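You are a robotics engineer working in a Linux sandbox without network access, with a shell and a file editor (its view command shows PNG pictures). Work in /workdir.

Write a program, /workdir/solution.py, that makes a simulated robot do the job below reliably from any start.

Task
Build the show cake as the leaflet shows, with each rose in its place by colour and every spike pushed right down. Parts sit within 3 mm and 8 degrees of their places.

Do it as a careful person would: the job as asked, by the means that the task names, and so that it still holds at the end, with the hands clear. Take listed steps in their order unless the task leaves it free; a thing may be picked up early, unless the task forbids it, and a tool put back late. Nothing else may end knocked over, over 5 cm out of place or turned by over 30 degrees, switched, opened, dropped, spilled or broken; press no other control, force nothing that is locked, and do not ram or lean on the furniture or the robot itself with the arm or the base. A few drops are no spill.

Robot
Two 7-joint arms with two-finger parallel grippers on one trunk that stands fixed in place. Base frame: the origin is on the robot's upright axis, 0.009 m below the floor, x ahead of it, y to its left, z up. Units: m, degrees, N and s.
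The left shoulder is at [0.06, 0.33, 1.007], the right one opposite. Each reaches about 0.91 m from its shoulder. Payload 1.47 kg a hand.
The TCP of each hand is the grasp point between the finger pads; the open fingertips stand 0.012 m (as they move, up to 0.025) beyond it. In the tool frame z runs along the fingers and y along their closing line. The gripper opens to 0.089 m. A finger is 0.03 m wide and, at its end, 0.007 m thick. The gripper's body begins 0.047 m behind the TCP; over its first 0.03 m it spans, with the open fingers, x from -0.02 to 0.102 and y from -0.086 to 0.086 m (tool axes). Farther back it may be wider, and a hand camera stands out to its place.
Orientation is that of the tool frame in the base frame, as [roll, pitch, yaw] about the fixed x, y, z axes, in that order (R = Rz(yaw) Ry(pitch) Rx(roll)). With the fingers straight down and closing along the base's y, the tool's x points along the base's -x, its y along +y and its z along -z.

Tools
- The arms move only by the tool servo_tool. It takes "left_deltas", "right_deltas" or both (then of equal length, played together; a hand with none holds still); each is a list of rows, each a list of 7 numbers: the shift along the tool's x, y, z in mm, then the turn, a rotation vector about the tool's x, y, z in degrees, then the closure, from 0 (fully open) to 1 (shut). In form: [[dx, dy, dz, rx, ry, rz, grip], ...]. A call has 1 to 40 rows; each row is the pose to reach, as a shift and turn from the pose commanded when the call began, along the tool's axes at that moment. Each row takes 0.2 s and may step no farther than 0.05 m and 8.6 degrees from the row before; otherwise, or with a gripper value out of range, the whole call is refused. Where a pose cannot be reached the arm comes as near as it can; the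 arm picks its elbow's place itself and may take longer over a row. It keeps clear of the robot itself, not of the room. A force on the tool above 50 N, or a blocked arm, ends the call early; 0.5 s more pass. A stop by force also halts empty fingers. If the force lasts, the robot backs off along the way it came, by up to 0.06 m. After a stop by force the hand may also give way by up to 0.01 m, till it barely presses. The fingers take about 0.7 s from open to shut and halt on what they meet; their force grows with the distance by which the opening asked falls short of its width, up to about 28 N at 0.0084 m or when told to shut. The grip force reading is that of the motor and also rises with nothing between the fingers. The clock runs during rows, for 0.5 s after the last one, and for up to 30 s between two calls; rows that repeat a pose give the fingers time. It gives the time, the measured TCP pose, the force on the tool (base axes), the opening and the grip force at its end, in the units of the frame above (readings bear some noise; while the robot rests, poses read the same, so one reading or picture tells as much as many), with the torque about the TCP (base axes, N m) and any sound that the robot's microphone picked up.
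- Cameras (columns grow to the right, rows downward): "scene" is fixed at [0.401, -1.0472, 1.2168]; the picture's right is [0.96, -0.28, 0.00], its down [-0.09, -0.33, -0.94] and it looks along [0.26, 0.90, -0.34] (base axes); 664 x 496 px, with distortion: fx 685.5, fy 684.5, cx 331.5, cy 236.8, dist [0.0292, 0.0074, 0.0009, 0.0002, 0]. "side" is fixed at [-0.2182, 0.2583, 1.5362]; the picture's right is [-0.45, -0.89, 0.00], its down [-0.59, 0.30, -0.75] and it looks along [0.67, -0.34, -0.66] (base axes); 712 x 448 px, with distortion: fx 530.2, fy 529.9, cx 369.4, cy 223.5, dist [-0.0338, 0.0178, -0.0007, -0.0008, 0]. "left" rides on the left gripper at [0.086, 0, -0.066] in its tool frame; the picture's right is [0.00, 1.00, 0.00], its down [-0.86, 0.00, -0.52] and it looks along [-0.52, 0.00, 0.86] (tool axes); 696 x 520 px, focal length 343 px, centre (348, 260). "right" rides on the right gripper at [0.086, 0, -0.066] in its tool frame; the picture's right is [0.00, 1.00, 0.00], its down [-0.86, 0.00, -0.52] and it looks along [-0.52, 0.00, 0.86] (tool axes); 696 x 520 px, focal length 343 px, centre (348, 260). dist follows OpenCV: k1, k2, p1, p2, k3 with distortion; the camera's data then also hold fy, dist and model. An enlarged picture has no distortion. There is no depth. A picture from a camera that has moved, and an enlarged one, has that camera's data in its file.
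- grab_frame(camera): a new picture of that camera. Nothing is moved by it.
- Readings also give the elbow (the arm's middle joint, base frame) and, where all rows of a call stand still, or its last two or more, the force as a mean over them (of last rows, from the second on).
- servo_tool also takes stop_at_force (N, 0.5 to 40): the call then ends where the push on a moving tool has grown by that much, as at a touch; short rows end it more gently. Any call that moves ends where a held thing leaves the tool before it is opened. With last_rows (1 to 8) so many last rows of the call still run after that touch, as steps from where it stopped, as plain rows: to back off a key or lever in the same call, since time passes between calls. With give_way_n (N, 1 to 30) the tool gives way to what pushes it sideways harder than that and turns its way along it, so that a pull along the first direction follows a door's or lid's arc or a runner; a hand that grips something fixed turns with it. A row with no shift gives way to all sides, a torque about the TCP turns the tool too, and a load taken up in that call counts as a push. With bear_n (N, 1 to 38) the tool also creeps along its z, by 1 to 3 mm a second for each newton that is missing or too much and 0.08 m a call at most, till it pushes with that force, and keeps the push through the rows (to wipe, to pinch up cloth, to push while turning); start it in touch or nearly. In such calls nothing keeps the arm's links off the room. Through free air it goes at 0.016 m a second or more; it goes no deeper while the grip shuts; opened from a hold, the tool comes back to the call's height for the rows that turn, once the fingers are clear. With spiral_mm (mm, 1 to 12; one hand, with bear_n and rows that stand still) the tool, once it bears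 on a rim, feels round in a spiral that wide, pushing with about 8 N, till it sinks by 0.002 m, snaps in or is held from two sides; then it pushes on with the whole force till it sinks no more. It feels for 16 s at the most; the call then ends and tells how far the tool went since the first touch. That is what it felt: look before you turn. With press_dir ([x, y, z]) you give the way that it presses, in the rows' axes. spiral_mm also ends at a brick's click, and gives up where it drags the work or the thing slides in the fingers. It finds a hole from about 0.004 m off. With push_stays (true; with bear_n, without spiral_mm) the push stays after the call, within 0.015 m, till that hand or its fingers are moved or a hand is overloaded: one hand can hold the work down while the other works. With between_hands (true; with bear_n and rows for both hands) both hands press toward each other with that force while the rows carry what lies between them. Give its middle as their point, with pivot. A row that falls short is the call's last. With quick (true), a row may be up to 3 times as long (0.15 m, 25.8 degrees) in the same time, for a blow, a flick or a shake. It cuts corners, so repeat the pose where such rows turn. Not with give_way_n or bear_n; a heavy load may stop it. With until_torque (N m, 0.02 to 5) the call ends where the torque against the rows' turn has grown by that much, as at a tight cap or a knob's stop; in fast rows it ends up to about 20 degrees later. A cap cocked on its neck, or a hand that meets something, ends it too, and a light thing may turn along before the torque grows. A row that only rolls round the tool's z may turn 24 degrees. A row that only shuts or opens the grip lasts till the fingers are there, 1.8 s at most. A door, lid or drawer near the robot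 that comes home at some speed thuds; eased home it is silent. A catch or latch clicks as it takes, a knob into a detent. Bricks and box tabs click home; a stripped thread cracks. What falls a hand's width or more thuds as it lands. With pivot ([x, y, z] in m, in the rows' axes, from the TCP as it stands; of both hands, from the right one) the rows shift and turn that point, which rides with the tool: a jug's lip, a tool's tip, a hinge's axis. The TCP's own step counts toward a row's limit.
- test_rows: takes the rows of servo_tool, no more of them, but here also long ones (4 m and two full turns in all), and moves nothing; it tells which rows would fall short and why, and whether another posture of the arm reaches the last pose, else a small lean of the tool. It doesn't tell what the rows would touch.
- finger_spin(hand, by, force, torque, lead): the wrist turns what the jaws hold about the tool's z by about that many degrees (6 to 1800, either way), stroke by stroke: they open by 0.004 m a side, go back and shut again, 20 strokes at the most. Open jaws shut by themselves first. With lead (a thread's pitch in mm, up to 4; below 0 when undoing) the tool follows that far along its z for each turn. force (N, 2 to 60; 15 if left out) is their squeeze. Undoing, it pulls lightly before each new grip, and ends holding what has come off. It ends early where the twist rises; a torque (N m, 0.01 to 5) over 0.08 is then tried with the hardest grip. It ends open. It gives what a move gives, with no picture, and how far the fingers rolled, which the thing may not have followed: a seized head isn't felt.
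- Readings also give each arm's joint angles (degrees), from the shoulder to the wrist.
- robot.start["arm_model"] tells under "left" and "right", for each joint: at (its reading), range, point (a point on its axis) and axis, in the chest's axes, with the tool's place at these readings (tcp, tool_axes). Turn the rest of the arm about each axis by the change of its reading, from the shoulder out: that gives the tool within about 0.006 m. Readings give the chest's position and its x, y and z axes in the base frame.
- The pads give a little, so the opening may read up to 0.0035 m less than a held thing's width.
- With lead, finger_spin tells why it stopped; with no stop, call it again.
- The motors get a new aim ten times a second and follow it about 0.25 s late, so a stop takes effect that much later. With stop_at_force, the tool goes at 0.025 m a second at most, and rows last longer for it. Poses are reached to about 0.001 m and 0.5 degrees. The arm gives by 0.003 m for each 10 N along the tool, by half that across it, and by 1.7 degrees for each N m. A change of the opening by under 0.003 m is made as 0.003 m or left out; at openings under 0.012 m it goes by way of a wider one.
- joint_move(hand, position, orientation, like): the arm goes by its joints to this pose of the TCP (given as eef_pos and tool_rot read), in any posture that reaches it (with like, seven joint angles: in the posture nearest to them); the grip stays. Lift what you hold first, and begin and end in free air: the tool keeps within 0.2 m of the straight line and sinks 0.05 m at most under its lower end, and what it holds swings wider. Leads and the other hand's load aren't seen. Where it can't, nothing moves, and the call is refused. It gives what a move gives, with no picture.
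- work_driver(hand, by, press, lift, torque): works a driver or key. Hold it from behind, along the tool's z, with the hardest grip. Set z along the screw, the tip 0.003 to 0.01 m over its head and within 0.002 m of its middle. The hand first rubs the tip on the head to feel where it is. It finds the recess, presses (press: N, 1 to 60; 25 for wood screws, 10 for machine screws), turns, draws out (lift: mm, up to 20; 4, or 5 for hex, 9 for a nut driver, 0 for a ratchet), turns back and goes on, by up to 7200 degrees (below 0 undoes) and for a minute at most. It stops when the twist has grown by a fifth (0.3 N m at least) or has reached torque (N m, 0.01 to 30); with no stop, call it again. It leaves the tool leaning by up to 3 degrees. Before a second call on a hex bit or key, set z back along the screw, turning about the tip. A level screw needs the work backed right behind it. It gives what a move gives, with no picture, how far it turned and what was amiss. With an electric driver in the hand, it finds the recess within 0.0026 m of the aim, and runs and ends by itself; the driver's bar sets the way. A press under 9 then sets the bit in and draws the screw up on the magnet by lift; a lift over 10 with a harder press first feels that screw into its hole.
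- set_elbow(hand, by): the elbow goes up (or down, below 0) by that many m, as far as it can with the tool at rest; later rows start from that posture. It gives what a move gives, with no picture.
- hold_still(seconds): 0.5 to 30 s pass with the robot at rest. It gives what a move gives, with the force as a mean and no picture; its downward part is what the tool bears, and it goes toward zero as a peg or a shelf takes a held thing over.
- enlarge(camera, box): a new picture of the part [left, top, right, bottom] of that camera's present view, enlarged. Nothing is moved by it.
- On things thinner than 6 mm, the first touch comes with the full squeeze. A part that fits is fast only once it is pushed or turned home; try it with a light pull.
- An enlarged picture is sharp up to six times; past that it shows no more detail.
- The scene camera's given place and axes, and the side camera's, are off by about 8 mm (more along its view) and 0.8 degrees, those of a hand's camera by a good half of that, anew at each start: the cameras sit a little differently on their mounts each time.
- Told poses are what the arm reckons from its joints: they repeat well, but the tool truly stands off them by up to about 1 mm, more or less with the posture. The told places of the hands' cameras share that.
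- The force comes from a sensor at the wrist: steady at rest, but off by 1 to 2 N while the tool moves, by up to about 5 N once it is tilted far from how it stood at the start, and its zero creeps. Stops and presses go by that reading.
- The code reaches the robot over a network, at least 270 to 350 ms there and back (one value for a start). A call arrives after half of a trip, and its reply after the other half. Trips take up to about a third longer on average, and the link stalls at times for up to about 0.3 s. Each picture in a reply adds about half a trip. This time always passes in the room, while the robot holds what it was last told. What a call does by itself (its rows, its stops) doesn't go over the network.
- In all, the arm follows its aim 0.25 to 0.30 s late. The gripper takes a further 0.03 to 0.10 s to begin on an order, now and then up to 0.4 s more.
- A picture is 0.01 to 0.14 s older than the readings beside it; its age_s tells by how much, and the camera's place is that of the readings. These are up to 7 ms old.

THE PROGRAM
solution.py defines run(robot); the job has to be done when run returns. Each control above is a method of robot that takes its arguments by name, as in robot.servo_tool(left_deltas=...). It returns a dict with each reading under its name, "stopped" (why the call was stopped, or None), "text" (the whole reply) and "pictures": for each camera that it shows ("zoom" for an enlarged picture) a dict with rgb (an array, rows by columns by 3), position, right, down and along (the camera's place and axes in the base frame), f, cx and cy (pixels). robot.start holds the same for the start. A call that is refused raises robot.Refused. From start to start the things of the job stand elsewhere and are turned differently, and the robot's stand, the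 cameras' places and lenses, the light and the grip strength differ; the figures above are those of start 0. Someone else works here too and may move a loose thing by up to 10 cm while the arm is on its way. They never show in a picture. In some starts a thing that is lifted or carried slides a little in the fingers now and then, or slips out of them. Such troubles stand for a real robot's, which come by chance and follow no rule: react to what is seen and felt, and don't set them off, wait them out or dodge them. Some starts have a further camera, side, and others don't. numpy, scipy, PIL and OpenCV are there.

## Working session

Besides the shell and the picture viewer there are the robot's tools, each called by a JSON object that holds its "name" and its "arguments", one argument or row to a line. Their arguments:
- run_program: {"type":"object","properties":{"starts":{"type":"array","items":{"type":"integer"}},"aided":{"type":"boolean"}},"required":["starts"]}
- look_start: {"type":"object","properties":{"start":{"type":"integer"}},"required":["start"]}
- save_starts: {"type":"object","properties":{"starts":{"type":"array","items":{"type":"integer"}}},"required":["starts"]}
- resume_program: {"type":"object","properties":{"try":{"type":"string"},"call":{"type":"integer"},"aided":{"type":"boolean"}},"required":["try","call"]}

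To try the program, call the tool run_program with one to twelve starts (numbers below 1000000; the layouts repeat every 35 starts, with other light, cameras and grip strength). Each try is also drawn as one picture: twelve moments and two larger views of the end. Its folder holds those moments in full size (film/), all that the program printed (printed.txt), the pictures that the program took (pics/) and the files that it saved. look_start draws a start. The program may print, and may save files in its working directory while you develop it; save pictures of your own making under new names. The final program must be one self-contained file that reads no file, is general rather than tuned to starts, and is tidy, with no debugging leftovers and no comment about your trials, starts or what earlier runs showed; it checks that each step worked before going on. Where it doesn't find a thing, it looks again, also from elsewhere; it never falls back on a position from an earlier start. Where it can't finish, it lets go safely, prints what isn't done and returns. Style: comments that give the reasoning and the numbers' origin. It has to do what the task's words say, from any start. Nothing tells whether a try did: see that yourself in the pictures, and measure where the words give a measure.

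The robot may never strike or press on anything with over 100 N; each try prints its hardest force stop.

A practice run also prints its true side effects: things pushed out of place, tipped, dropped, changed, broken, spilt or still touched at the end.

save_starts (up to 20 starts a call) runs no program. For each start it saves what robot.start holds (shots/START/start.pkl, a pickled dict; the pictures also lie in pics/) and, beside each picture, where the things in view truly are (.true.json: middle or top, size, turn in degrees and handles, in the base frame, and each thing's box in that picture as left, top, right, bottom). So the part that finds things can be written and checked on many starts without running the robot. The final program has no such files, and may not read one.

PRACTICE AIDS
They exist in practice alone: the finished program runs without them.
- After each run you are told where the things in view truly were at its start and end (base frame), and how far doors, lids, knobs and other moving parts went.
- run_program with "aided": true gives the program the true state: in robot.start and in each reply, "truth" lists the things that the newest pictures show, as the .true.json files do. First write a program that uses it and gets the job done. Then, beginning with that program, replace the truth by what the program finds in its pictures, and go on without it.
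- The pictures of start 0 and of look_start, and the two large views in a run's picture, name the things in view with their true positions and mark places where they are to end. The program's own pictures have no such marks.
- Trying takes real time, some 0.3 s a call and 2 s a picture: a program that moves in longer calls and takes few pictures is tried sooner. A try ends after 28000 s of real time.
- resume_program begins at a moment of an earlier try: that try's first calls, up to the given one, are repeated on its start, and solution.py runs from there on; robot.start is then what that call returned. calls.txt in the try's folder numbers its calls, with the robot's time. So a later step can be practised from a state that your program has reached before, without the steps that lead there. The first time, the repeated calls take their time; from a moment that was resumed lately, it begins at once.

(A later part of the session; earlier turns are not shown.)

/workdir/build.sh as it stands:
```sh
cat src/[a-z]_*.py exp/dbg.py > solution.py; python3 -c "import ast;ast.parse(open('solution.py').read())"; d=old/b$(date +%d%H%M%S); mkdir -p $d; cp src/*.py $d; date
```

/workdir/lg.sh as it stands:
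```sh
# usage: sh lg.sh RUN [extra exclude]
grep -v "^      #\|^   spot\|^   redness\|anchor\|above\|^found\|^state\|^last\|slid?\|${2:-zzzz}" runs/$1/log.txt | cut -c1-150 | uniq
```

```bash
cd /workdir && cat src/c_solid.py
```

```text
# ------------------------------------------------------------------ solids
# An obstacle is anything that, called with points, gives their distances from it.

def rod(a, b, radius):
    def distance(p):
        t = np.clip((p - a) @ (b - a) / max((b - a) @ (b - a), 1e-12), 0, 1)
        return norm(p - a - t[..., None] * (b - a)) - radius
    return distance


def floor_at(height):
    return lambda p: p[..., 2] - height


def padded(obstacle, by):
    return lambda p: obstacle(p) - by


def clearance(obstacles, centres, radii):
    """The least gap between the obstacles and each of n sets of balls."""
    return np.min([(obstacle(centres) - radii).min(-1) for obstacle in obstacles], 0, initial=1)


def placed(poses, balls):
    """Balls (x, y, z, radius) carried to each of n poses, as clearance takes them."""
    poses = np.asarray(poses).reshape(-1, 4, 4)
    return balls[:, :3] @ poses[:, :3, :3].transpose(0, 2, 1) + poses[:, None, :3, 3], balls[:, 3]


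class Piece:
    """A convex lump of one colour, given in mm. The true outline strays from it by rough."""

    def __init__(self, colour, corners, rough=0.0):
        hull = ConvexHull(np.asarray(corners) * MM)
        planes = np.unique(hull.equations.round(7), axis=0)
        self.colour, self.rough, self.corners = colour, rough * MM, hull.points[hull.vertices]
        self.normals, self.offsets = planes[:, :3], planes[:, 3]
        self.half = np.ptp(self.corners, axis=0) / 2
        self.middle = self.corners.min(0) + self.half
        self.radius = norm(self.corners - self.middle).max()

    def distance(self, points):
        return (points @ self.normals.T + self.offsets).max(-1)

    def exits(self, points, rays, margin):
        """How far on from each point its line leaves the piece; -inf where it misses it."""
        slopes = rays @ self.normals.T + 1e-12
        t = (margin - points @ self.normals.T - self.offsets) / slopes
        enter, leave = np.where(slopes < 0, t, -9).max(1), np.where(slopes > 0, t, 9).min(1)
        return np.where(enter < leave, leave, -np.inf)


class Lathe(Piece):
    """A round piece, from (radius, height) pairs."""

    def __init__(self, colour, profile, rough=0.0, at=(0, 0, 0)):
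        azimuths = np.arange(0, 360, 20 if max(profile)[0] < 20 else 7.5)
        corners = np.concatenate([ring(r, azimuths, z) for r, z in profile])
        super().__init__(colour, corners + at, rough)

    def distance(self, points):
        p = points - self.middle
        out, up = norm(p[:, :2]) - self.half[0], np.abs(p[:, 2]) - self.half[2]
        return np.where((out > 0) & (up > 0), np.hypot(out, up), np.maximum(out, up))


class Shape:
    """Pieces that make one rigid body."""

    def __init__(self, pieces):
        self.pieces = pieces
        self.corners = np.concatenate([piece.corners for piece in pieces])
        self.middle = (self.corners.min(0) + self.corners.max(0)) / 2
        self.radius = norm(self.corners - self.middle).max()
        self.bounds = np.array([(*piece.middle, piece.radius) for piece in pieces])


class Thing:
    """A shape at a pose, enlarged by a factor. It serves as an obstacle too."""

    def __init__(self, shape, pose, size=1.0):
        self.shape, self.pose, self.size = shape, pose, size

    def at(self, points):
        return apply(self.pose, self.size * np.asarray(points))

    def local(self, points):
        return (points - self.pose[:3, 3]) @ self.pose[:3, :3] / self.size

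    def posed(self, pose):
        return Thing(self.shape, pose, self.size)

    @property
    def middle(self):
        return self.at(self.shape.middle)

    @property
    def core(self):
        return self.at(self.shape.core.middle * UP)

    @property
    def axis(self):
        return self.pose[:3, 2]

    @property
    def tilt(self):
        return angle(self.axis, UP)

    @property
    def yaw(self):
        return heading(self.pose[:3, 0])

    @property
    def foot(self):
        return self.at(self.shape.corners)[:, 2].min()

    def overlaps(self, other):
        if not self.shape.rests:  # a holder has parts over it, but nothing in it
            inner = self.at(self.shape.middle + 0.6 * (self.shape.corners - self.shape.middle))
            return min(self(other.middle[None])[0], other(inner).min()) < -5 * MM
        return other(self.core[None])[0] < 2.5 * MM

    def balls(self):
        """Its corners and its axis as small balls, for when it is carried."""
        corners = self.shape.corners
        points = np.r_[corners[::3], np.linspace(0, corners[:, 2].max(), 9)[:, None] * UP]
        return np.c_[self.at(points), np.full(len(points), 2 * MM)]

    def __call__(self, points):
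        distances = norm(points - self.middle) - self.size * self.shape.radius
        near = distances < 0.1
        if near.any():
            local = self.local(points[near])
            distances[near] = self.size * np.min([p.distance(local) for p in self.shape.pieces], 0)
        return distances

    def crossed(self, points, eye, margin=0.0):
        """Each piece on the lines from points to eye, with those lines and where they leave it."""
        local, eye, bounds = self.local(points), self.local(eye), self.shape.bounds
        rays, to_middles = unit(eye - local), bounds[:, :3] - eye
        near = norm(to_middles) ** 2 - (rays @ to_middles.T) ** 2 < (bounds[:, 3] + margin) ** 2
        for i in np.flatnonzero(near.any(0)):
            lines, piece = np.flatnonzero(near[:, i]), self.shape.pieces[i]
            yield piece, lines, piece.exits(local[lines], rays[lines], margin)


# ----------------------------------------------------------------- gripper

FULL_OPENING = 0.089


def fingertip(opening):
    """How far the tips stand beyond the TCP: they swing on links of 55 mm."""
    return np.sqrt(0.055 ** 2 - (0.0355 - (FULL_OPENING - opening) / 2) ** 2) - 0.030


def finger_balls(opening):
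    """Both fingers as balls: a plate 7 mm thick, backed by a rib up to 13 mm, then the links."""
    tip, y = fingertip(opening) / MM, opening / 2 / MM
    balls = [(x, y + 3.5, tip - 3.5, 3.5) for x in np.linspace(-11.5, 11.5, 6)]
    balls += [(x, y + 3.5, tip - z, 3.5) for x in (-11.5, 11.5) for z in range(8, 39, 5)]
    balls += [(x, y + 6.5, tip - z, 6.5) for x in (-3.5, 3.5) for z in (13, 19, 26, 33, 40)]
    balls += [(x, y + 9, tip - 48, 10) for x in (-5, 5)]
    balls += [(0, y + 9 + k * (30 - y) / 3, tip - 48 - 11 * k, 15) for k in (1, 2)]
    balls += [(0, y + 28, tip - 66, 12), (0, 0.6 * y + 44, tip - 82, 16),
              (0, 0.3 * y + 44, tip - 100, 16)]
    balls = np.array(balls) * MM
    return np.r_[balls, balls * [1, -1, 1, 1]]


# Housing, plug, camera with its stalk and flange, as the cameras show them (mm, tool axes).
BODY_BALLS = MM * np.array(
    [(x, y, -61, 15) for x in (-12, 12) for y in (-38, -19, 0, 19, 38)]
    + [(0, y, -82, 33) for y in (-26, 0, 26)] + [(0, y, -112, 40) for y in (-18, 18)]
    + [(-46, 0, z, 22) for z in (-95, -120)] + [(90, 0, -73, 26)]
    + [(x, 0, z, 13) for x, z in ((74, -87), (61, -97), (48, -107))]
    + [(0, 0, -z, 55) for z in (150, 185, 220, 255)])


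def hand_balls(*openings):
    return np.concatenate([*map(finger_balls, openings), BODY_BALLS])


@functools.lru_cache(None)
def hand_shape(opening_mm):
    """The hand as blocks, to tell what it hides."""
    tip, y = fingertip(opening_mm * MM) / MM, opening_mm / 2
    blocks = [grid((-half, half), (side * y, side * (y + thick)), (tip - top, tip - end))
              for side in (-1, 1) for half, thick, end, top in
              ((15, 7, 0, 40), (9, 13, 8, 40), (13, 20, 38, 60), (15, 45, 55, 85))]
    blocks += [grid((-25, 25), (-52, 52), (-70, -47)), grid((-40, 40), (-56, 56), (-260, -70))]
    return Shape([Piece(None, corners) for corners in blocks])


# ------------------------------------------------------------------- parts
# All sizes were measured in the hand cameras' pictures. One factor, found anew at
# each start, enlarges them all. A part's origin is the tip of its spike or its foot.

class Kind(Shape):
    """A sort of thing on the table."""

    def __init__(self, name, pieces, core, blur, spot, period=0, rests=(), spike=0, grips=()):
        super().__init__(pieces)
        self.name = name
        self.core = pieces[core]  # the piece that is looked for first,
        self.blur = blur * MM  # in pictures blurred by this much,
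        self.spot = spot * MM  # as a spot narrower than this
        self.period = period  # the turn after which it looks the same; 0 if it is round
        self.rests = rests  # the tilts at which it comes to rest; none if it only stands
        self.spike = spike * MM  # how deep it goes into its place
        self.grips = grips  # how to hold it: height and width (mm), and the turn of the jaws


def gold_rims(places, radius):
    return [Lathe('rim', [(radius, -0.1), (radius, 0.1)], at=place / MM) for place in places]


def rose_model(colour):
    bloom = [(10.5, 21.5), (13, 27), (14.3, 33), (12, 38), (6, 40.5)]
    return Kind(f'{colour} rose', [
        Lathe('green', [(1, 0), (2.5, 3), (2.5, 20)]), Lathe('green', [(8, 19.8), (11, 21.5)], 1.5),
        Lathe('gold' if colour == 'yellow' else 'rosy', bloom, 1.5)],
        core=2, blur=4, spot=42, rests=(0, 61.5, 90, 138, 180), spike=20, grips=[(30, 29.5, 0)])


def heart_half(side):
    edge = [(0, 38), (2, 38), (19.3, 55), (22.7, 60), (24, 66), (23, 71), (19.5, 75), (16, 77.3),
            (11, 78), (5, 75.5), (0, 69)]
    return Piece('copper', [(side * x, y, z) for x, z in edge for y in (-2, 2)])


LARGE_TOP, SMALL_TOP, POST_TOP = 87 * MM, 67 * MM, 92 * MM
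ROSE_HOLES = ring(102 * MM, [-150, -120, -90, -60, -30], LARGE_TOP)
PILLAR_HOLES = ring(66 * MM, [45, 135, -135, -45], LARGE_TOP)
CANDLE_HOLES = ring(35 * MM, [0, 90, 180, -90], SMALL_TOP)
RACK_HOLES = grid(range(-100, 101, 50), [0], [32]) * MM
LARGE_RIMS = gold_rims(ROSE_HOLES, 4.1) + gold_rims(PILLAR_HOLES, 6.6)

PINK_ROSE, RED_ROSE, YELLOW_ROSE = map(rose_model, ('pink', 'red', 'yellow'))
PILLAR = Kind('pillar', [Lathe('white', profile) for profile in (
    [(2, 0), (5, 6), (5, 26)], [(11, 26), (11, 29), (8, 33)], [(8, 33), (7.3, 79)],
    [(7.3, 79), (10, 83), (10, 87)], [(4, 87), (4, 91), (1.3, 96)])],
    core=2, blur=4, spot=32, rests=(0, 90), spike=26, grips=[(85, 21.5, 0)])
CANDLE = Kind('candle', [
    Lathe('white', [(1.2, 0), (2.5, 3), (2.5, 15.5)]), Lathe('white', [(6, 15.5), (7, 24)]),
    Lathe('orange', [(4, 24), (4, 72.5), (1.5, 76)], 0.5), Lathe(None, [(0.6, 76), (0.6, 80)])],
    core=2, blur=3, spot=16, rests=(0, 93), spike=15.5, grips=[(62, 8.2, 0), (44, 8.2, 0)])
HEART = Kind('heart', [
    heart_half(-1), heart_half(1), Lathe('copper', [(1, 0), (2.5, 3), (2.5, 22)]),
    Lathe('copper', [(7, 22), (7, 31), (2, 38)])],
    core=0, blur=3, spot=55, period=180, rests=(0, 96), spike=21, grips=[(64, 4, 0), (26, 14, 90)])
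SMALL_TIER = Kind('small tier', [
    Lathe('gold', [(9, 67), (9, 92)]), Lathe('white', [(76.5, 0), (76.5, 5)], 1.5),
    Lathe('icing', [(49, 5), (49, 64), (46, 66.8)], 1.5)] + gold_rims(CANDLE_HOLES, 4.1),
    core=2, blur=4, spot=120, period=90, rests=(0,), spike=9, grips=[(85, 18.2, 0)])
LARGE_TIER = Kind('large tier', [
    Lathe('icing', [(125, 8), (125, 83), (121, 86.8)], 2), Lathe('gold', [(142, 0), (142, 8)], 2),
    Lathe(None, [(131, 8), (131, 14)])] + LARGE_RIMS, core=0, blur=12, spot=330, period=360)
BLOCK = Kind('block', [Piece('dark', grid((-105, 105), (-85, 85), (0, 32)), 2)],
             core=0, blur=10, spot=220, period=180)
RACK = Kind('rack', [Piece('dark', grid((-126, 126), (-28.5, 28.5), (0, 32)), 2)],
            core=0, blur=8, spot=90, period=180)
```

```bash
cd /workdir && sh build.sh; cat truth.py; cat src/g_table.py
```

```text
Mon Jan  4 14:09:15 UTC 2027
import json,glob,pickle,numpy as np
def truth(s):
    T={}
    for f in glob.glob(f'shots/{s}/pics/*.true.json'):
        for t in json.load(open(f))['things']:
            T[(t['name'],tuple(t['centre']))]=t
    return [T[k] for k in sorted(T)]
if __name__=='__main__':
  for s in range(20):
    st=pickle.load(open(f'shots/{s}/start.pkl','rb'))
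    print('==',s,st['left_eef_pos'],st['right_eef_pos'],list(st['pictures']),st['pictures']['left']['f'],st['pictures']['left']['rgb'].shape)
    seen=set()
    for t in truth(s):
        if t['name'] in seen and 'rose' not in t['name'] and not t['tilt']: continue
        seen.add(t['name'])
        if 'rose' in t['name'] and not t['tilt']: continue
        print('  ',t['name'][:8],t['centre'],t['size'],t['yaw'],t['tilt'],t['foot_top_z'],{k:v for k,v in t.items() if k not in('name','centre','size','yaw','tilt','foot_top_z','box')} or '')
# ------------------------------------------------------------------- table

def textured_points(views):
    """Points in space that two pictures show alike."""
    sift, matcher = cv2.SIFT_create(1500), cv2.BFMatcher()
    features = []
    for view in views:
        keys, codes = sift.detectAndCompute(view.rgb[..., 1], np.uint8(~view.mask(view.hands)))
        if len(keys) > 1:
            features.append((view.eye, view.rays([key.pt for key in keys]), codes))
    points = []
    for (eye_a, rays_a, codes_a), (eye_b, rays_b, codes_b) in itertools.combinations(features, 2):
        if norm(eye_a - eye_b) > 0.45:
            continue
        for best, second in matcher.knnMatch(codes_a, codes_b, 2):
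            a, b = rays_a[best.queryIdx], rays_b[best.trainIdx]
            if best.distance < 0.8 * second.distance and angle(a, b) > 8:
                s, t = np.linalg.lstsq(np.c_[a, -b], eye_b - eye_a, rcond=None)[0]
                if min(s, t) > 0.15 and norm(eye_a + s * a - eye_b - t * b) < 4 * MM:
                    points.append(eye_a + s * a)
    return np.reshape(points, (-1, 3))


def find_leaflet(points, table):
    """The leaflet on its stand: 0.43 m wide, 0.28 m high, leaning back by 30 degrees."""
    points = points[(points[:, 2] > table + 0.01) & (points[:, 2] < table + 0.28)] - table * UP
    points = points[np.unique((points / 0.012).round(), axis=0, return_index=True)[1]]
    best = (0, None, None)
    for azimuth in range(120, 240):
        local = apply(turn('z', -azimuth), points)
        feet = local[:, 0] + local[:, 2] * np.tan(np.radians(30))
        # High points count most: nothing else on the table is that tall.
        votes = np.clip(1 - ((feet - feet[:, None]) / 0.008) ** 2, 0, 1) @ local[:, 2]
        if votes.max(initial=0) > best[0]:
            foot = feet[np.argmax(votes)]
            best = (votes.max(), turn('z', azimuth) @ frame((foot, 0, table)),
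                    local[abs(feet - foot) < 0.008, 1])
    votes, pose, across = best
    if votes < 1.5:  # some 15 points
        return None
    starts = across[:, None]
    fullest = across[np.argmax(((across >= starts) & (across < starts + 0.42)).sum(1))]
    across = across[(across >= fullest) & (across < fullest + 0.42)]
    left, right = np.percentile(across, [2, 98]) / MM
    unseen = max(430 - (right - left), 20)
    trace('leaflet', pose[:3, 3], len(across), left, right, unseen)
    side = [(4, 0), (-158, 280), (-220, 280), (-220, 0)]
    corners = [(x, y, z) for x, z in side for y in (left - unseen, right + unseen)]
    return Thing(Shape([Piece(None, corners)]), pose)


def rose_kind(rose, views):
    """Pink or red: red makes up about half of a pink petal's colour, two thirds of a red one's."""
    cells = rose.at(rose.shape.core.middle + grid(*[(-6 * MM, 0, 6 * MM)] * 3))
    red, green, _, _ = np.concatenate([shares(sample(view.rgb, view.project(cells)), view)
                                       for view in views], 1)
    petals = green <= max(0.29, green.min())
    trace('   redness', np.median(red[petals]))
    return PINK_ROSE if np.median(red[petals]) < 0.57 else RED_ROSE


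def views_of(point, views):
    """The five nearest pictures that show a point. From over 0.75 m a part has too few pixels."""
    views = [view for view in views if view.shows(point, 10) and norm(view.eye - point) < 0.75
             and not hidden(point[None], view.eye, view.hands)[0]]
    return sorted(views, key=lambda view: norm(view.eye - point))[:5]


def alike(kind, things):
    """The things of that kind, with pink and red roses as one."""
    kinds = (PINK_ROSE, RED_ROSE) if kind in (PINK_ROSE, RED_ROSE) else (kind,)
    return [thing for thing in things if thing.shape in kinds]


Place = collections.namedtuple('Place', 'name kind tier mouth')
HEART_PLACE = Place('the heart', HEART, SMALL_TIER, (0, 0, POST_TOP))
PEG_TIPS = LARGE_TOP + 70 * MM  # of the pillars: there the small tier's sockets begin to take them
TIER_PLACE = Place('the small tier', SMALL_TIER, LARGE_TIER, (0, 0, PEG_TIPS))

# The leaflet's steps, in its order. Within a step the order is free.
STEPS = [
    [Place(f'rose {i + 1} ({kind.name})', kind, LARGE_TIER, tuple(ROSE_HOLES[i]))
     for i, kind in enumerate([PINK_ROSE, RED_ROSE, YELLOW_ROSE, RED_ROSE, PINK_ROSE])],
    [Place(f'pillar {i + 1}', PILLAR, LARGE_TIER, tuple(PILLAR_HOLES[i])) for i in range(4)],
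    [TIER_PLACE],
    [HEART_PLACE],
    [Place(f'candle {i + 1}', CANDLE, SMALL_TIER, tuple(CANDLE_HOLES[i])) for i in range(4)]]
PLACES = [place for step in STEPS for place in step]
ODD_TILTS = (15, 30, 45, 60, 75, 105, 120, 135, 155)  # of a part that leans on something


class Table:
    """What is known of the things on the table."""

    def __init__(self):
        self.cake = None  # the large tier
        self.seated = {}  # the parts on it, by place
        self.loose = []  # the other parts, and the block and the rack that hold them
        self.unchecked = []  # a part that was let go at its place and not seen since
        self.leaflet, self.print_marks = None, np.zeros((0, 3))
        self.unseen = [floor_at(0.95)]  # before a look, a hand stays about as high as it starts
        self.borne = np.zeros((0, 3))  # where things have stood, so that there is table
        self.phantoms = []  # what looked like a part from afar, but not from near

    @property
    def height(self):
        return self.cake.pose[2, 3]

    @property
    def built(self):
        return [self.cake, *self.seated.values()]

    def skyline(self, a, b):
        """How high things may stand on the way from a to b, should one have been moved by 0.1 m."""
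        if not self.cake:
            return 0
        tops = [self.height + 0.115]  # the tallest loose thing is a pillar in its rack
        berth = 0.28  # that move, half a hand and half a small tier
        if rod(a[:2], b[:2], berth)(self.cake.middle[:2]) < 0:
            tops += [thing.at(thing.shape.corners)[:, 2].max() + 8 * MM for thing in self.built]
        return max(tops)

    def things(self, *but):
        things = [self.cake, self.leaflet, *self.seated.values(), *self.loose]
        return [thing for thing in things if thing and thing not in but]

    def obstacles(self, *but):
        # The slender parts can lean a little in their holes.
        things = [padded(thing, 1.5 * MM * (thing.shape in (CANDLE, HEART)))
                  for thing in self.things(*but)]
        # The fingertips may graze the table, or they would not get round a lying candle.
        floor = self.unseen or [floor_at(min([self.height] + [thing.foot for thing in but]) - MM)]
        return things + floor

    def possible(self, thing, *but):
        """Nothing floats, and nothing is inside the table or another thing."""
        return (thing.core[2] - thing.shape.core.half.min() > self.height - 7 * MM
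                and clearance(self.obstacles(*but), thing.at(thing.shape.corners), 0) < 0.025
                and not any(map(thing.overlaps, self.things(*but))))

    def tier(self, place):
        return self.cake if place.tier is LARGE_TIER else self.seated[TIER_PLACE]

    def mouth(self, place):
        return self.tier(place).at(place.mouth)

    def home(self, place):
        """The part of that place as it should end up."""
        tip = self.mouth(place) - self.cake.size * place.kind.spike * UP
        return Thing(place.kind, frame(tip, self.cake.pose[:3, :3]), self.cake.size)

    def open_places(self):
        """Those of the first step that is not complete."""
        steps = [[place for place in step if place not in self.seated] for step in STEPS]
        return next(filter(None, steps), [])

    def follow_cake(self, views):
        """If the large tier was moved, find it again with all that is on it."""
        def after(move):
            return [thing.posed(move @ thing.pose) for thing in self.built]

        def settled(move, blur):
            about, doubt = move @ self.cake.pose, [2 * blur, 2 * blur, 0, 0, 0, 2]
            return best_move(after(move), views, self.unchecked, about, doubt, blur) @ move

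        middle, reach = self.cake.middle, np.array([0.2, 0.2, 0])
        views = sorted(views, key=lambda view: norm(view.project(middle) - view.centre))[:5]
        share = agreement(self.built, views, self.unchecked)[0]
        trace('cake', share)
        if share < 0.6:
            spot = next(spots(LARGE_TIER, views, [], middle - reach, middle + reach), middle)
            pose = settled(frame(spot - middle), 0.03) @ self.cake.pose
            moves = pose @ turn('z', np.arange(-60, 60, 2.5)) @ inverse(self.cake.pose)
            move = max(moves, key=lambda move: agreement(after(move), views, [], 3 * MM)[0])
            move = settled(move, 3 * MM)
            trace('cake moved?', unlevel(move @ self.cake.pose) - unlevel(self.cake.pose), agreement(after(move), views, [])[0])
            if agreement(after(move), views, self.unchecked)[0] > share + 0.1:
                for thing in self.built:
                    thing.pose = move @ thing.pose

    def follow_small_tier(self, views):
        """If the small tier has left the pillars, it is to do again with all that was on it."""
        tier = self.seated.get(TIER_PLACE)
        if tier:
            views = views_of(tier.middle, views)
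            share, length = agreement([tier], views, self.things(tier), 2 * MM)
            if share < 0.3 and length > 400:
                self.loose += [self.seated.pop(place) for place in PLACES[PLACES.index(TIER_PLACE):]
                               if place in self.seated]

    def hints(self, kind, count, views):
        """Where to look for things of a kind, and at which tilts, from the likely to the rare."""
        origin, core, tilts = self.cake.pose[:3, 3], kind.core.middle * UP, kind.rests or (0,)
        if kind in (PILLAR, HEART):
            for rack, hole in itertools.product(alike(RACK, self.loose), RACK_HOLES):
                yield rack.at(hole + core - kind.spike * UP), (0,)
        # Boxes round the cake to look in: for things upright on the table or in a holder,
        # for lying ones, and for those that have fallen on the cake.
        upright, low = (origin + [(-0.32, -0.68, a), (0.4, 0.68, b)]
                        for a, b in ((core[2], core[2] + 0.02 * bool(kind.rests)), (0.006, 0.055)))
        upstairs = origin + [(-0.13, -0.13, 0.085), (0.13, 0.13, 0.3)]
        if 'rose' in kind.name:
            rounds = [(low, tilts)] * 2
        else:
            rounds = [(upright, (0,))] * 2 + [(low, tilts)] * bool(kind.rests)
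        if kind.rests:
            rounds.append((upstairs, tilts))
        if kind.rests[1:]:
            rounds += [(low, ODD_TILTS), (upstairs, ODD_TILTS)]
        holders = (BLOCK, RACK) if kind.rests else ()
        for box, tilts in rounds:
            bases = (LARGE_TIER, SMALL_TIER) if box is upstairs else holders
            known = [thing for thing in self.things() if thing.shape not in bases]
            for spot in itertools.islice(spots(kind, views, known, *box), count + 3):
                yield spot, tilts

    def rating(self, thing, views):
        """Which share of a thing's outline the pictures bear out; 0 if they show too little."""
        views = views_of(thing.middle, views)
        share, length = agreement([thing], views, self.things(), thing.shape.blur / 2)
        trace('   spot', thing.shape.name, thing.middle, round(thing.tilt), round(share, 2), round(length))
        return share * (length > 100)

    def fits(self, kind, count, views, guesses):
        """Things of a kind, fitted at the guesses and then at the hints, each with its share."""
        for guess in guesses:
            if near := views_of(guess.middle, views):
                thing = refined(guess, near, self.things(), 3 * MM) if kind.rests else guess
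                # A holder is as dark as its shadow, and a sheen can all but hide it.
                yield thing, self.rating(thing, views) + 0.35 * (not kind.rests)
        tried = set()
        for spot, tilts in self.hints(kind, count, views):
            near, others = views_of(spot, views), self.things()
            free = clearance(others, spot[None], 0) > 0
            if free and len(near) > 1 and (*spot, tilts) not in tried:
                tried.add((*spot, tilts))
                thing = searched(kind, self.cake.size, spot, near, others, self.height, tilts)
                yield thing, self.rating(thing, views)

    def find(self, kind, count, views, guesses):
        """Add up to count plainly seen things to the loose ones. Gives the doubtful, best first."""
        doubtful = []
        for thing, share in self.fits(kind, count, views, guesses):
            if (share < 0.33 or not self.possible(thing)
                    or any(map(thing.overlaps, alike(kind, self.phantoms)))):
                continue
            if kind is RED_ROSE:
                thing.shape = rose_kind(thing, views_of(thing.middle, views))
            # Much in the room is white, and one side of a holder alone fits fairly well.
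            if share < {PILLAR: 0.6, CANDLE: 0.45, BLOCK: 0.85, RACK: 0.85}.get(kind, 0.5):
                doubtful.append((share, thing))
                continue
            trace('found', thing.shape.name, thing.middle, round(thing.tilt), share)
            self.loose.append(thing)
            if len(alike(kind, self.loose)) >= count:
                return []
        return best_first(doubtful)

    def under_row(self, holder, views):
        """The holder as its row of four parts tells it, if they still stand 50 mm apart."""
        kind, offset = (CANDLE, (0, 55 * MM, 0)) if holder is BLOCK else (PILLAR, (25 * MM, 0, 0))
        row, size = np.array([part.middle for part in alike(kind, self.loose)]), self.cake.size
        if len(row) != 4:
            return []
        pattern, aside = grid((-75, -25, 25, 75), [0]) * MM * size, frame(size * np.array(offset))
        count, middle, yaw, _ = match_pattern(row, pattern, (0.9, 1.1), 6 * MM)
        ways = [Thing(holder, level([*middle[:2], self.height, yaw + side]) @ aside, size)
                for side in (0, 180) if count > 3.2]

        def mismatch(way):
            """On the right side of the row, the top has the same colour as round the parts."""
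            across = np.linspace(-0.9, 0.9, 16)
            top = way.at(holder.middle + holder.core.half * grid(across, across, [1]))
            away, steps = norm((top[:, None] - row)[..., :2]).min(1), []
            for view in views_of(way.middle, views):
                seen = view.shows(top) & ~hidden(top, view.eye, view.hands + self.things())
                colours = np.log(sample(view.rgb, view.project(top)) + 5)
                close, far = colours[seen & (away < 0.024)], colours[seen & (away > 0.04)]
                if min(len(close), len(far)) > 5:
                    steps.append(norm(np.median(close, 0) - np.median(far, 0)))
            return np.mean(steps or [np.inf])

        return sorted(ways, key=mismatch)[:1]

    def update(self, views, held):
        """Find everything that is neither on the cake nor in a hand."""
        def missing(kind):
            return len(alike(kind, self.loose)) < wanted[kind]

        self.follow_cake(views)
        self.follow_small_tier(views)
        self.print_marks = np.r_[self.print_marks, textured_points(views)]
        self.leaflet = find_leaflet(self.print_marks, self.height)
        wanted = collections.Counter(place.kind for place in PLACES if place not in self.seated)
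        wanted.subtract(held)
        wanted[RED_ROSE] += wanted[PINK_ROSE]  # these are found together and told apart later
        wanted[BLOCK] = wanted[RACK] = 1
        guesses, self.unseen, doubtful = [*self.loose, *self.unchecked], [], {}
        self.loose = [thing for thing in self.loose if len(views_of(thing.middle, views)) < 2]
        for kind in (SMALL_TIER, CANDLE, BLOCK, RED_ROSE, PILLAR, RACK, PILLAR, HEART, YELLOW_ROSE):
            if not kind.rests and not alike(kind, self.loose):
                self.loose += self.under_row(kind, views)
            if missing(kind):
                doubtful[kind] = self.find(kind, wanted[kind], views, alike(kind, guesses))
                self.loose += doubtful[kind][:not kind.rests]
        for thing in (self.cake, *self.loose):
            self.borne = np.r_[self.borne, thing.at(thing.shape.corners)]
        # The doubtful parts come last, so that they take no plain one's place.
        for kind, things in doubtful.items():
            for thing in things:
                if missing(kind) and not any(map(thing.overlaps, self.things())):
                    trace('doubtful', thing.shape.name, thing.middle, round(thing.tilt))
                    self.loose.append(thing)

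    def free_spots(self, part, near):
        """A few bare spots of the table, well off its edge."""
        sides = ConvexHull(self.borne[:, :2]).equations
        cells = self.cake.pose[:3, 3] + MM * grid(range(-300, 300, 10), range(-600, 600, 10), [5])
        cells = cells[(cells[:, :2] @ sides[:, :2].T + sides[:, 2]).max(1) < -0.02]
        room = clearance(self.things(part), cells[:, None], part.size * part.shape.radius)
        merit = np.minimum(room, 0.05) - 0.1 * abs(norm((cells - near)[:, :2]) - 0.45)
        chosen = []
        for i in np.argsort(-merit):
            apart = all(norm(cells[i] - spot) > 0.06 for spot in chosen)
            if room[i] > 5 * MM and apart and len(chosen) < 3:
                chosen.append(cells[i])
        return chosen
```

{"name": "save_starts", "arguments": {
  "starts": [20,21,22,23,24,25,26,27,28,29]
}}

```text
shots/20: start.pkl, pics/000_scene.true.json, pics/000_right.true.json, pics/000_left.true.json, pics/000_side.true.json
shots/21: start.pkl, pics/000_scene.true.json, pics/000_right.true.json, pics/000_left.true.json, pics/000_side.true.json
shots/22: start.pkl, pics/000_scene.true.json, pics/000_right.true.json, pics/000_left.true.json, pics/000_side.true.json
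shots/23: start.pkl, pics/000_scene.true.json, pics/000_right.true.json, pics/000_left.true.json, pics/000_side.true.json
shots/24: start.pkl, pics/000_scene.true.json, pics/000_right.true.json, pics/000_left.true.json, pics/000_side.true.json
shots/25: start.pkl, pics/000_scene.true.json, pics/000_right.true.json, pics/000_left.true.json, pics/000_side.true.json
shots/26: start.pkl, pics/000_scene.true.json, pics/000_right.true.json, pics/000_left.true.json, pics/000_side.true.json
shots/27: start.pkl, pics/000_scene.true.json, pics/000_right.true.json, pics/000_left.true.json, pics/000_side.true.json
shots/28: start.pkl, pics/000_scene.true.json, pics/000_right.true.json, pics/000_left.true.json, pics/000_side.true.json
shots/29: start.pkl, pics/000_scene.true.json, pics/000_right.true.json, pics/000_left.true.json, pics/000_side.true.json
```

{"name": "run_program", "arguments": {
  "starts": [20,25,21,22,29]
}}

```text
start 20: the program ran to its end; ended at 1006 s after 584 calls; force stops 0; side effects: none; picture: runs/039_start20/film.png
truly, at the start (base frame, m): large cake tier middle [0.46, 0.056, 0.772], turned -84.0 degrees; cake pillar middle [0.662, 0.383, 0.784], turned -92.0 degrees; cake pillar middle [0.66, 0.331, 0.784], turned -92.0 degrees; cake pillar middle [0.658, 0.28, 0.784], turned -92.0 degrees; cake pillar middle [0.656, 0.228, 0.784], turned -92.0 degrees; pink rose middle [0.415, -0.27, 0.762], turned -89.0 degrees; red rose middle [0.429, -0.125, 0.748], turned -143.0 degrees; yellow rose middle [0.417, -0.332, 0.762], turned 51.0 degrees; red rose middle [0.613, -0.312, 0.738], turned -179.0 degrees; pink rose middle [0.598, -0.187, 0.738], turned 11.0 degrees; small cake tier middle [0.434, 0.437, 0.775], turned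 -103.0 degrees; cake candle middle [0.529, -0.189, 0.786], turned -89.0 degrees; cake candle middle [0.53, -0.241, 0.786], turned -89.0 degrees; cake candle middle [0.532, -0.293, 0.786], turned -89.0 degrees; cake candle middle [0.533, -0.345, 0.786], turned -89.0 degrees; heart topper middle [0.664, 0.435, 0.779], turned -92.0 degrees
truly, at the end (base frame, m): large cake tier middle [0.46, 0.056, 0.772], turned -84.0 degrees; cake pillar middle [0.662, 0.383, 0.784], turned -92.0 degrees; cake pillar middle [0.66, 0.331, 0.784], turned -92.0 degrees; cake pillar middle [0.658, 0.28, 0.784], turned -92.0 degrees; cake pillar middle [0.656, 0.228, 0.784], turned -92.0 degrees; pink rose middle [0.399, 0.142, 0.818], turned -92.0 degrees; red rose middle [0.429, -0.125, 0.748], turned -143.0 degrees; yellow rose middle [0.355, 0.045, 0.818], turned 150.0 degrees; red rose middle [0.364, 0.1, 0.818], turned -109.0 degrees; pink rose middle [0.417, -0.04, 0.818], turned 85.0 degrees; small cake tier middle [0.434, 0.437, 0.775], turned -103.0 degrees; cake candle middle [0.529, -0.189, 0.786], turned -89.0 degrees; cake candle middle [0.53, -0.241, 0.786], turned -89.0 degrees; cake candle middle [0.532, -0.293, 0.786], turned -89.0 degrees; cake candle middle [0.533, -0.345, 0.786], turned -89.0 degrees; heart topper middle [0.664, 0.435, 0.779], turned -92.0 degrees
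Setback: the part for rose 4 (red rose) is nowhere to be seen.
Setback: no hand can take the part for rose 4 (red rose).
Setback: no hand can take the part for rose 4 (red rose).
Setback: no hand can take the part for rose 4 (red rose).
Setback: no hand can take the part for rose 4 (red rose).
Setback: no hand can take the part for rose 4 (red rose).
Setback: no hand can take the part for rose 4 (red rose).
Setback: no hand can take the part for rose 4 (red rose).
Setback: no hand can take the part for rose 4 (red rose).
Setback: no hand can take the part for rose 4 (red rose).
Setback: no hand can take the part for rose 4 (red rose).
Not done: rose 4 (red rose), pillar 1, pillar 2, pillar 3, pillar 4, the small tier, the heart, candle 1, candle 2, candle 3, candle 4

start 25: the program ran to its end; ended at 1021 s after 589 calls; force stops 0; side effects: none; picture: runs/039_start25/film.png
truly, at the start (base frame, m): large cake tier middle [0.647, 0.024, 0.764], turned -82.0 degrees; cake pillar middle [0.632, 0.435, 0.774], turned -51.0 degrees; cake pillar middle [0.661, 0.398, 0.774], turned -51.0 degrees; cake pillar middle [0.691, 0.36, 0.774], turned -51.0 degrees; cake pillar middle [0.72, 0.323, 0.774], turned -51.0 degrees; pink rose middle [0.574, -0.297, 0.754], turned -84.0 degrees; red rose middle [0.568, -0.24, 0.754], turned -14.0 degrees; yellow rose middle [0.579, -0.411, 0.732], turned -53.0 degrees; red rose middle [0.616, -0.407, 0.742], turned 84.0 degrees; pink rose middle [0.769, -0.191, 0.742], turned 105.0 degrees; small cake tier middle [0.485, 0.289, 0.766], turned -117.0 degrees; cake candle middle [0.673, -0.216, 0.776], turned -84.0 degrees; cake candle middle [0.677, -0.263, 0.776], turned -84.0 degrees; cake candle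 middle [0.682, -0.31, 0.776], turned -84.0 degrees; cake candle middle [0.686, -0.357, 0.776], turned -84.0 degrees; heart topper middle [0.602, 0.472, 0.77], turned -51.0 degrees
truly, at the end (base frame, m): 
Setback: the fingers met something over the yellow rose.
Setback: the fingers met something over the yellow rose.
Setback: no hand can take the part for rose 2 (red rose).
Setback: no hand can take the part for rose 2 (red rose).
Setback: no hand can take the part for rose 2 (red rose).
Setback: no hand can take the part for rose 2 (red rose).
Setback: no hand can take the part for rose 2 (red rose).
Setback: no hand can take the part for rose 2 (red rose).
Setback: no hand can take the part for rose 2 (red rose).
Setback: no hand can take the part for rose 2 (red rose).
Setback: no hand can take the part for rose 2 (red rose).
Not done: rose 2 (red rose), rose 3 (yellow rose), pillar 1, pillar 2, pillar 3, pillar 4, the small tier, the heart, candle 1, candle 2, candle 3, candle 4

start 21: the program ran to its end; ended at 1399 s after 654 calls; force stops 0; side effects: none; picture: runs/039_start21/film.png
truly, at the start (base frame, m): large cake tier middle [0.517, 0.005, 0.786], turned 8.0 degrees; cake pillar middle [0.766, 0.266, 0.798], turned -80.0 degrees; cake pillar middle [0.776, 0.214, 0.798], turned -80.0 degrees; cake pillar middle [0.785, 0.162, 0.798], turned -80.0 degrees; cake pillar middle [0.795, 0.111, 0.798], turned -80.0 degrees; pink rose middle [0.54, -0.387, 0.761], turned 5.0 degrees; red rose middle [0.432, -0.397, 0.751], turned -38.0 degrees; yellow rose middle [0.567, -0.465, 0.761], turned 111.0 degrees; red rose middle [0.723, -0.552, 0.751], turned -161.0 degrees; pink rose middle [0.639, -0.257, 0.775],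 turned -166.0 degrees; small cake tier middle [0.543, 0.36, 0.788], turned 126.0 degrees; cake candle middle [0.695, -0.206, 0.799], turned -86.0 degrees; cake candle middle [0.698, -0.259, 0.799], turned -86.0 degrees; cake candle middle [0.702, -0.311, 0.799], turned -86.0 degrees; cake candle middle [0.705, -0.364, 0.799], turned -86.0 degrees; heart topper middle [0.757, 0.318, 0.792], turned -80.0 degrees
truly, at the end (base frame, m): large cake tier middle [0.517, 0.005, 0.786], turned 8.0 degrees; cake pillar middle [0.461, 0.047, 0.855], turned -152.0 degrees; cake pillar middle [0.559, 0.061, 0.855], turned -62.0 degrees; cake pillar middle [0.573, -0.036, 0.855], turned -73.0 degrees; cake pillar middle [0.475, -0.05, 0.855], turned -103.0 degrees; pink rose middle [0.617, -0.035, 0.832], turned 13.0 degrees; red rose middle [0.476, -0.094, 0.832], turned 62.0 degrees; yellow rose middle [0.532, -0.101, 0.832], turned 139.0 degrees; red rose middle [0.583, -0.079, 0.832], turned -114.0 degrees; pink rose middle [0.432, -0.061, 0.832], turned -158.0 degrees; small cake tier middle [0.516, 0.006, 0.944], turned 99.0 degrees; cake candle middle [0.554, 0.011, 0.99], turned -119.0 degrees; cake candle middle [0.522, -0.031, 0.99], turned -58.0 degrees; cake candle middle [0.511, 0.044, 0.99], turned -49.0 degrees; cake candle middle [0.478, 0.001, 0.99], turned 102.0 degrees; heart topper middle [0.517, 0.006, 1.01], turned -172.0 degrees
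The cake is built.

start 22: the program ran to its end; ended at 1362 s after 638 calls; force stops 0; side effects: none; picture: runs/039_start22/film.png
truly, at the start (base frame, m): large cake tier middle [0.516, 0.001, 0.774], turned -75.0 degrees; cake pillar middle [0.519, 0.342, 0.785], turned -81.0 degrees; cake pillar middle [0.526, 0.296, 0.785], turned -81.0 degrees; cake pillar middle [0.533, 0.25, 0.785], turned -81.0 degrees; cake pillar middle [0.541, 0.204, 0.785], turned -81.0 degrees; pink rose middle [0.379, -0.32, 0.744], turned 80.0 degrees; red rose middle [0.386, -0.256, 0.744], turned 55.0 degrees; yellow rose middle [0.465, -0.429, 0.744], turned 2.0 degrees; red rose middle [0.58, -0.313, 0.765], turned 134.0 degrees; pink rose middle [0.566, -0.259, 0.765], turned -156.0 degrees; small cake tier middle [0.385, 0.267, 0.777], turned 82.0 degrees; cake candle middle [0.606, -0.205, 0.786], turned -76.0 degrees; cake candle middle [0.618, -0.251, 0.786], turned -76.0 degrees; cake candle middle [0.629, -0.296, 0.786], turned -76.0 degrees; cake candle middle [0.641, -0.341, 0.786], turned -76.0 degrees; heart topper middle [0.512, 0.388, 0.78], turned -81.0 degrees
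truly, at the end (base frame, m): large cake tier middle [0.516, 0.001, 0.774], turned -75.0 degrees; cake pillar middle [0.463, 0.032, 0.835], turned -86.0 degrees; cake pillar middle [0.485, -0.052, 0.835], turned -117.0 degrees; cake pillar middle [0.547, 0.055, 0.835], turned -106.0 degrees; cake pillar middle [0.569, -0.03, 0.835], turned -67.0 degrees; pink rose middle [0.449, 0.069, 0.815], turned 166.0 degrees; red rose middle [0.424, 0.026, 0.815], turned 156.0 degrees; yellow rose middle [0.424, -0.023, 0.815], turned -1.0 degrees; red rose middle [0.448, -0.066, 0.815], turned 158.0 degrees; pink rose middle [0.491, -0.091, 0.815], turned -140.0 degrees; small cake tier middle [0.517, 0.001, 0.914], turned 105.0 degrees; cake candle middle [0.549, 0.01, 0.955], turned 10.0 degrees; cake candle middle [0.525, -0.031, 0.955], turned -102.0 degrees; cake candle middle [0.508, 0.033, 0.955], turned 149.0 degrees; cake candle middle [0.484, -0.007, 0.955], turned -93.0 degrees; heart topper middle [0.517, 0.001, 0.973], turned -76.0 degrees
The cake is built.

start 29: the program ran to its end; ended at 1908 s after 891 calls; force stops 0; side effects: none; picture: runs/039_start29/film.png
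truly, at the start (base frame, m): large cake tier middle [0.557, 0.008, 0.776], turned 100.0 degrees; cake pillar middle [0.696, 0.396, 0.788], turned -76.0 degrees; cake pillar middle [0.709, 0.344, 0.788], turned -76.0 degrees; cake pillar middle [0.722, 0.292, 0.788], turned -76.0 degrees; cake pillar middle [0.735, 0.24, 0.788], turned -76.0 degrees; pink rose middle [0.558, -0.275, 0.765], turned -81.0 degrees; red rose middle [0.461, -0.215, 0.751], turned -28.0 degrees; yellow rose middle [0.622, -0.415, 0.751], turned -61.0 degrees; red rose middle [0.807, -0.206, 0.74], turned -117.0 degrees; pink rose middle [0.612, -0.233, 0.765], turned -161.0 degrees; small cake tier middle [0.511, 0.402, 0.778], turned 134.0 degrees; cake candle middle [0.664, -0.176, 0.79], turned -81.0 degrees; cake candle middle [0.672, -0.229, 0.79], turned -81.0 degrees; cake candle middle [0.681, -0.282, 0.79], turned -81.0 degrees; cake candle middle [0.69, -0.335, 0.79], turned -81.0 degrees; heart topper middle [0.683, 0.448, 0.782], turned -76.0 degrees
truly, at the end (base frame, m): large cake tier middle [0.557, 0.008, 0.776], turned 100.0 degrees; cake pillar middle [0.499, 0.049, 0.846], turned -146.0 degrees; cake pillar middle [0.515, -0.05, 0.846], turned -147.0 degrees; cake pillar middle [0.615, -0.033, 0.846], turned -126.0 degrees; cake pillar middle [0.598, 0.066, 0.846], turned -106.0 degrees; pink rose middle [0.627, -0.075, 0.823], turned -91.0 degrees; red rose middle [0.659, -0.03, 0.823], turned -46.0 degrees; yellow rose middle [0.664, 0.027, 0.823], turned -103.0 degrees; red rose middle [0.641, 0.079, 0.823], turned -54.0 degrees; pink rose middle [0.595, 0.111, 0.823], turned -81.0 degrees; small cake tier middle [0.557, 0.007, 0.936], turned 100.0 degrees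; cake candle middle [0.562, -0.031, 0.983], turned -141.0 degrees; cake candle middle [0.55, 0.045, 0.983], turned -141.0 degrees; cake candle middle [0.518, 0.001, 0.983], turned -30.0 degrees; cake candle middle [0.594, 0.014, 0.983], turned 141.0 degrees; heart topper middle [0.557, 0.007, 1.004], turned -80.0 degrees
Setback: the left arm finds no clear way.
Setback: the right arm finds no clear way.
Setback: no hand can take the part for rose 4 (red rose).
Setback: no hand can take the part for rose 4 (red rose).
The cake is built.
```

```bash
cd /workdir && sh lg.sh 039_start25 | sed -n 4,42p | cut -c1-170; echo; sh lg.sh 039_start29 | sed -n 4,52p | cut -c1-170; echo; sh lg.sh 039_start20 | sed -n 18,34p | cut -c1-170
```

```text
leaflet [0.734 0.253 0.722] 134 271.67 666.79 34.87
inspect @76 pink rose r:0.84/108 r:0.86/103 [-1.0 0.1 -1.1] 1.18 0.44
plan rose 5 (pink rose) right [0.768 -0.190 0.742] tilt0 cost 0.83 beta12 lean12 open 39.02
held @93 pink rose r:0.79/96 l:0.80/42 l:0.74/38 [-0.2 1.2 0.3] 2.72 -0.02
   depth 15.69 of 15.00 [0.1 0.1] 4 [0.1 0.4 -0.2]
check @101 pink rose r:0.88/88 l:0.80/92 [0.7 -0.1 -0.2] 0.05 0.00
inspect @106 red rose r:0.89/85 r:0.88/85 [-1.3 -0.6 -2.4] 3.33 2.94
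plan rose 4 (red rose) right [0.568 -0.240 0.754] tilt0 cost 0.84 beta0 lean0 open 39.02
held @121 red rose r:0.84/95 l:0.66/36 [-0.6 0.8 0.5] 0.35 -0.00
   depth 15.13 of 15.00 [0.4 -0.0] 4 [0.1 0.1 -0.2]
check @129 red rose r:0.90/87 l:0.79/92 [-0.3 -0.3 -0.1] 0.04 -0.00
inspect @134 pink rose r:0.86/85 r:0.90/85 [0.2 -0.5 -2.4] 5.33 1.80
plan rose 1 (pink rose) right [0.573 -0.296 0.754] tilt0 cost 0.85 beta0 lean0 open 39.02
held @149 pink rose r:0.82/95 l:0.75/40 [0.0 0.3 -0.3] 0.37 0.00
   depth 15.07 of 15.00 [0.2 -0.0] 4 [0.2 0.1 0.0]
check @157 pink rose r:0.90/87 l:0.78/95 [0.2 0.6 0.2] 0.04 -0.00
inspect @166 yellow rose r:0.79/124 r:0.60/118 [-4.1 -3.0 1.3] 5.63 26.45
inspect @169 yellow rose r:0.80/120 r:0.61/118 r:0.46/87 [-4.0 -3.0 1.1] 5.63 27.02
plan rose 3 (yellow rose) right [0.583 -0.410 0.728] tilt27 cost 0.91 beta0 lean27 open 39.02
SETBACK the fingers met something over the yellow rose
cake 0.75
leaflet [0.722 0.263 0.722] 316 286.98 660.08 56.90
inspect @215 yellow rose r:0.73/120 r:0.90/87 [1.8 1.0 0.6] 19.56 15.59
plan rose 3 (yellow rose) right [0.586 -0.410 0.729] tilt0 cost 0.88 beta0 lean0 open 39.02
SETBACK the fingers met something over the yellow rose
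cake 0.79
leaflet [0.722 0.263 0.722] 366 284.92 657.68 57.24
inspect @262 yellow rose r:0.73/87 r:0.73/86 [-2.6 9.2 4.9] 22.81 53.35
inspect @265 yellow rose r:0.76/102 r:0.84/120 r:0.89/123 [-7.7 -0.8 6.5] 22.81 59.87
plan rose 3 (yellow rose) NONE [0.579 -0.411 0.733] 59.87
plan relay NONE [0.579 -0.411 0.733] 59.87
SETBACK no hand can take the part for rose 2 (red rose)
cake 0.84
leaflet [0.722 0.263 0.722] 378 284.14 657.56 56.57
inspect @305 yellow rose r:0.76/130 r:0.86/118 [0.4 -0.2 -0.4] 56.46 60.77
plan rose 3 (yellow rose) NONE [0.579 -0.411 0.733] 60.77
plan relay NONE [0.579 -0.411 0.733] 60.77
SETBACK no hand can take the part for rose 2 (red rose)
cake 0.85

leaflet [0.647 0.248 0.729] 217 257.46 644.51 42.94
inspect @76 yellow rose r:0.86/123 r:0.87/123 [-1.3 0.5 -0.5] 7.78 1.68
plan rose 3 (yellow rose) right [0.623 -0.416 0.751] tilt0 cost 0.69 beta12 lean12 open 42.80
held @94 yellow rose r:0.88/101 l:0.89/52 l:0.87/125 [0.9 0.5 0.6] 0.35 0.00
   depth 17.29 of 17.56 [0.0 -0.3] 4 [0.2 0.6 -0.2]
check @105 yellow rose r:0.97/101 l:0.87/107 [-0.6 -0.4 -0.3] 0.05 -0.00
inspect @110 pink rose r:0.76/97 r:0.76/102 [-0.4 1.3 -2.1] 7.11 2.52
plan rose 1 (pink rose) right [0.559 -0.275 0.764] tilt0 cost 0.64 beta0 lean0 open 42.80
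lost @123 pink rose r:0.49/113
gone? 0.87 267.33
held @130 pink rose l:0.67/60 l:0.74/54 [0.389 -1.130 0.669] 0.22 -0.00
   depth 21.48 of 22.56 [0.0 -0.1] 4 [0.0 0.7 1.9]
check @138 pink rose r:0.78/100 l:0.71/107 [0.4 -0.3 -0.0] 0.12 -0.00
inspect @143 pink rose r:0.78/98 r:0.77/104 [-2.3 -0.1 -1.3] 7.69 1.99
plan rose 5 (pink rose) right [0.613 -0.235 0.765] tilt0 cost 0.98 beta0 lean0 open 42.80
held @158 pink rose r:0.78/113 l:0.72/60 [-0.3 0.5 -0.2] 0.45 0.00
   depth 21.83 of 22.56 [0.4 0.1] 4 [0.0 0.9 1.1]
check @166 pink rose r:0.83/100 l:0.73/109 [0.4 -0.2 0.0] 0.07 0.00
inspect @174 red rose r:0.81/147 r:0.80/132 [0.9 0.4 -1.8] 62.14 62.02
plan rose 2 (red rose) NONE [0.808 -0.206 0.740] 62.02
plan rose 4 (red rose) NONE [0.808 -0.206 0.740] 62.02
plan relay NONE [0.808 -0.206 0.740] 62.02
inspect @182 red rose r:0.77/144 r:0.71/144 [-0.8 -0.7 1.8] 177.96 179.36
plan rose 2 (red rose) NONE [0.461 -0.216 0.750] 179.36
plan rose 4 (red rose) NONE [0.461 -0.216 0.750] 179.36
plan relay left [0.461 -0.216 0.750] tilt179 cost 4.92 beta-120 lean59 open 42.80
SETBACK the left arm finds no clear way
inspect @191 red rose r:0.81/147 r:0.80/132 [-0.1 -0.2 -0.0] 62.02 61.87
plan rose 2 (red rose) NONE [0.808 -0.207 0.740] 61.87
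plan rose 4 (red rose) NONE [0.808 -0.207 0.740] 61.87
plan relay NONE [0.808 -0.207 0.740] 61.87
inspect @198 red rose r:0.74/142 r:0.73/149 [0.2 -0.0 -0.1] 179.36 179.51
plan rose 2 (red rose) NONE [0.461 -0.216 0.750] 179.51
plan rose 4 (red rose) NONE [0.461 -0.216 0.750] 179.51
plan relay left [0.461 -0.216 0.750] tilt179 cost 4.97 beta-120 lean60 open 42.80
inspect @223 red rose r:0.82/142 r:0.80/137 [-0.2 0.1 0.2] 61.87 61.00
plan rose 2 (red rose) NONE [0.808 -0.207 0.740] 61.00
plan rose 4 (red rose) NONE [0.808 -0.207 0.740] 61.00
plan relay NONE [0.808 -0.207 0.740] 61.00
inspect @229 red rose l:0.81/149 l:0.70/151 [-0.1 -2.6 -3.3] 89.77 89.72
plan rose 2 (red rose) right [0.497 0.225 0.744] tilt89 cost 2.15 beta-24 lean65 open 42.80
SETBACK the right arm finds no clear way
inspect @255 red rose l:0.76/145 l:0.77/143 [-4.2 -3.4 1.7] 75.12 90.83
plan rose 2 (red rose) right [0.433 0.205 0.744] tilt90 cost 2.40 beta-36 lean54 open 42.80
lost @273 red rose l:0.54/73
held @275 red rose r:0.78/124 l:0.64/26 [0.237 -0.593 1.007] 0.86 0.00
   depth 17.35 of 17.56 [0.1 0.4] 4 [-0.1 1.1 -0.6]
check @283 red rose r:0.71/107 l:0.75/92 [0.1 0.8 -0.4] 0.17 -0.00
inspect @291 red rose r:0.82/148 r:0.84/147 [-0.4 -0.1 -0.0] 61.00 61.95

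   depth 12.74 of 12.71 [0.2 -0.3] 4 [-0.3 -0.2 -0.8]
check @164 pink rose r:0.88/94 l:0.74/103 [-0.2 0.2 -0.0] 0.06 0.00
inspect @172 red rose r:0.82/137 r:0.74/132 [-1.1 -0.7 1.6] 64.84 59.35
plan rose 2 (red rose) right [0.613 -0.311 0.737] tilt59 cost 1.28 beta-11 lean47 open 41.54
held @187 red rose r:0.88/104 l:0.71/54 [-0.5 0.6 0.8] 0.52 0.00
   depth 16.99 of 16.71 [-0.1 0.1] 4 [-1.0 -0.3 -0.8]
check @195 red rose r:0.88/95 l:0.78/105 [0.1 0.4 -0.6] 0.09 0.00
SETBACK the part for rose 4 (red rose) is nowhere to be seen
cake 0.87
leaflet [0.631 0.123 0.727] 355 204.90 572.58 62.31
inspect @233 red rose r:0.63/139 r:0.75/138 [-0.3 -0.2 0.6] 177.58 178.55
plan rose 4 (red rose) NONE [0.429 -0.124 0.747] 178.55
plan relay NONE [0.429 -0.124 0.747] 178.55
SETBACK no hand can take the part for rose 4 (red rose)
cake 0.84
leaflet [0.631 0.123 0.727] 374 203.48 573.42 60.06
inspect @271 red rose r:0.79/135 r:0.63/139 [-0.2 -0.4 2.0] 178.95 178.24
```

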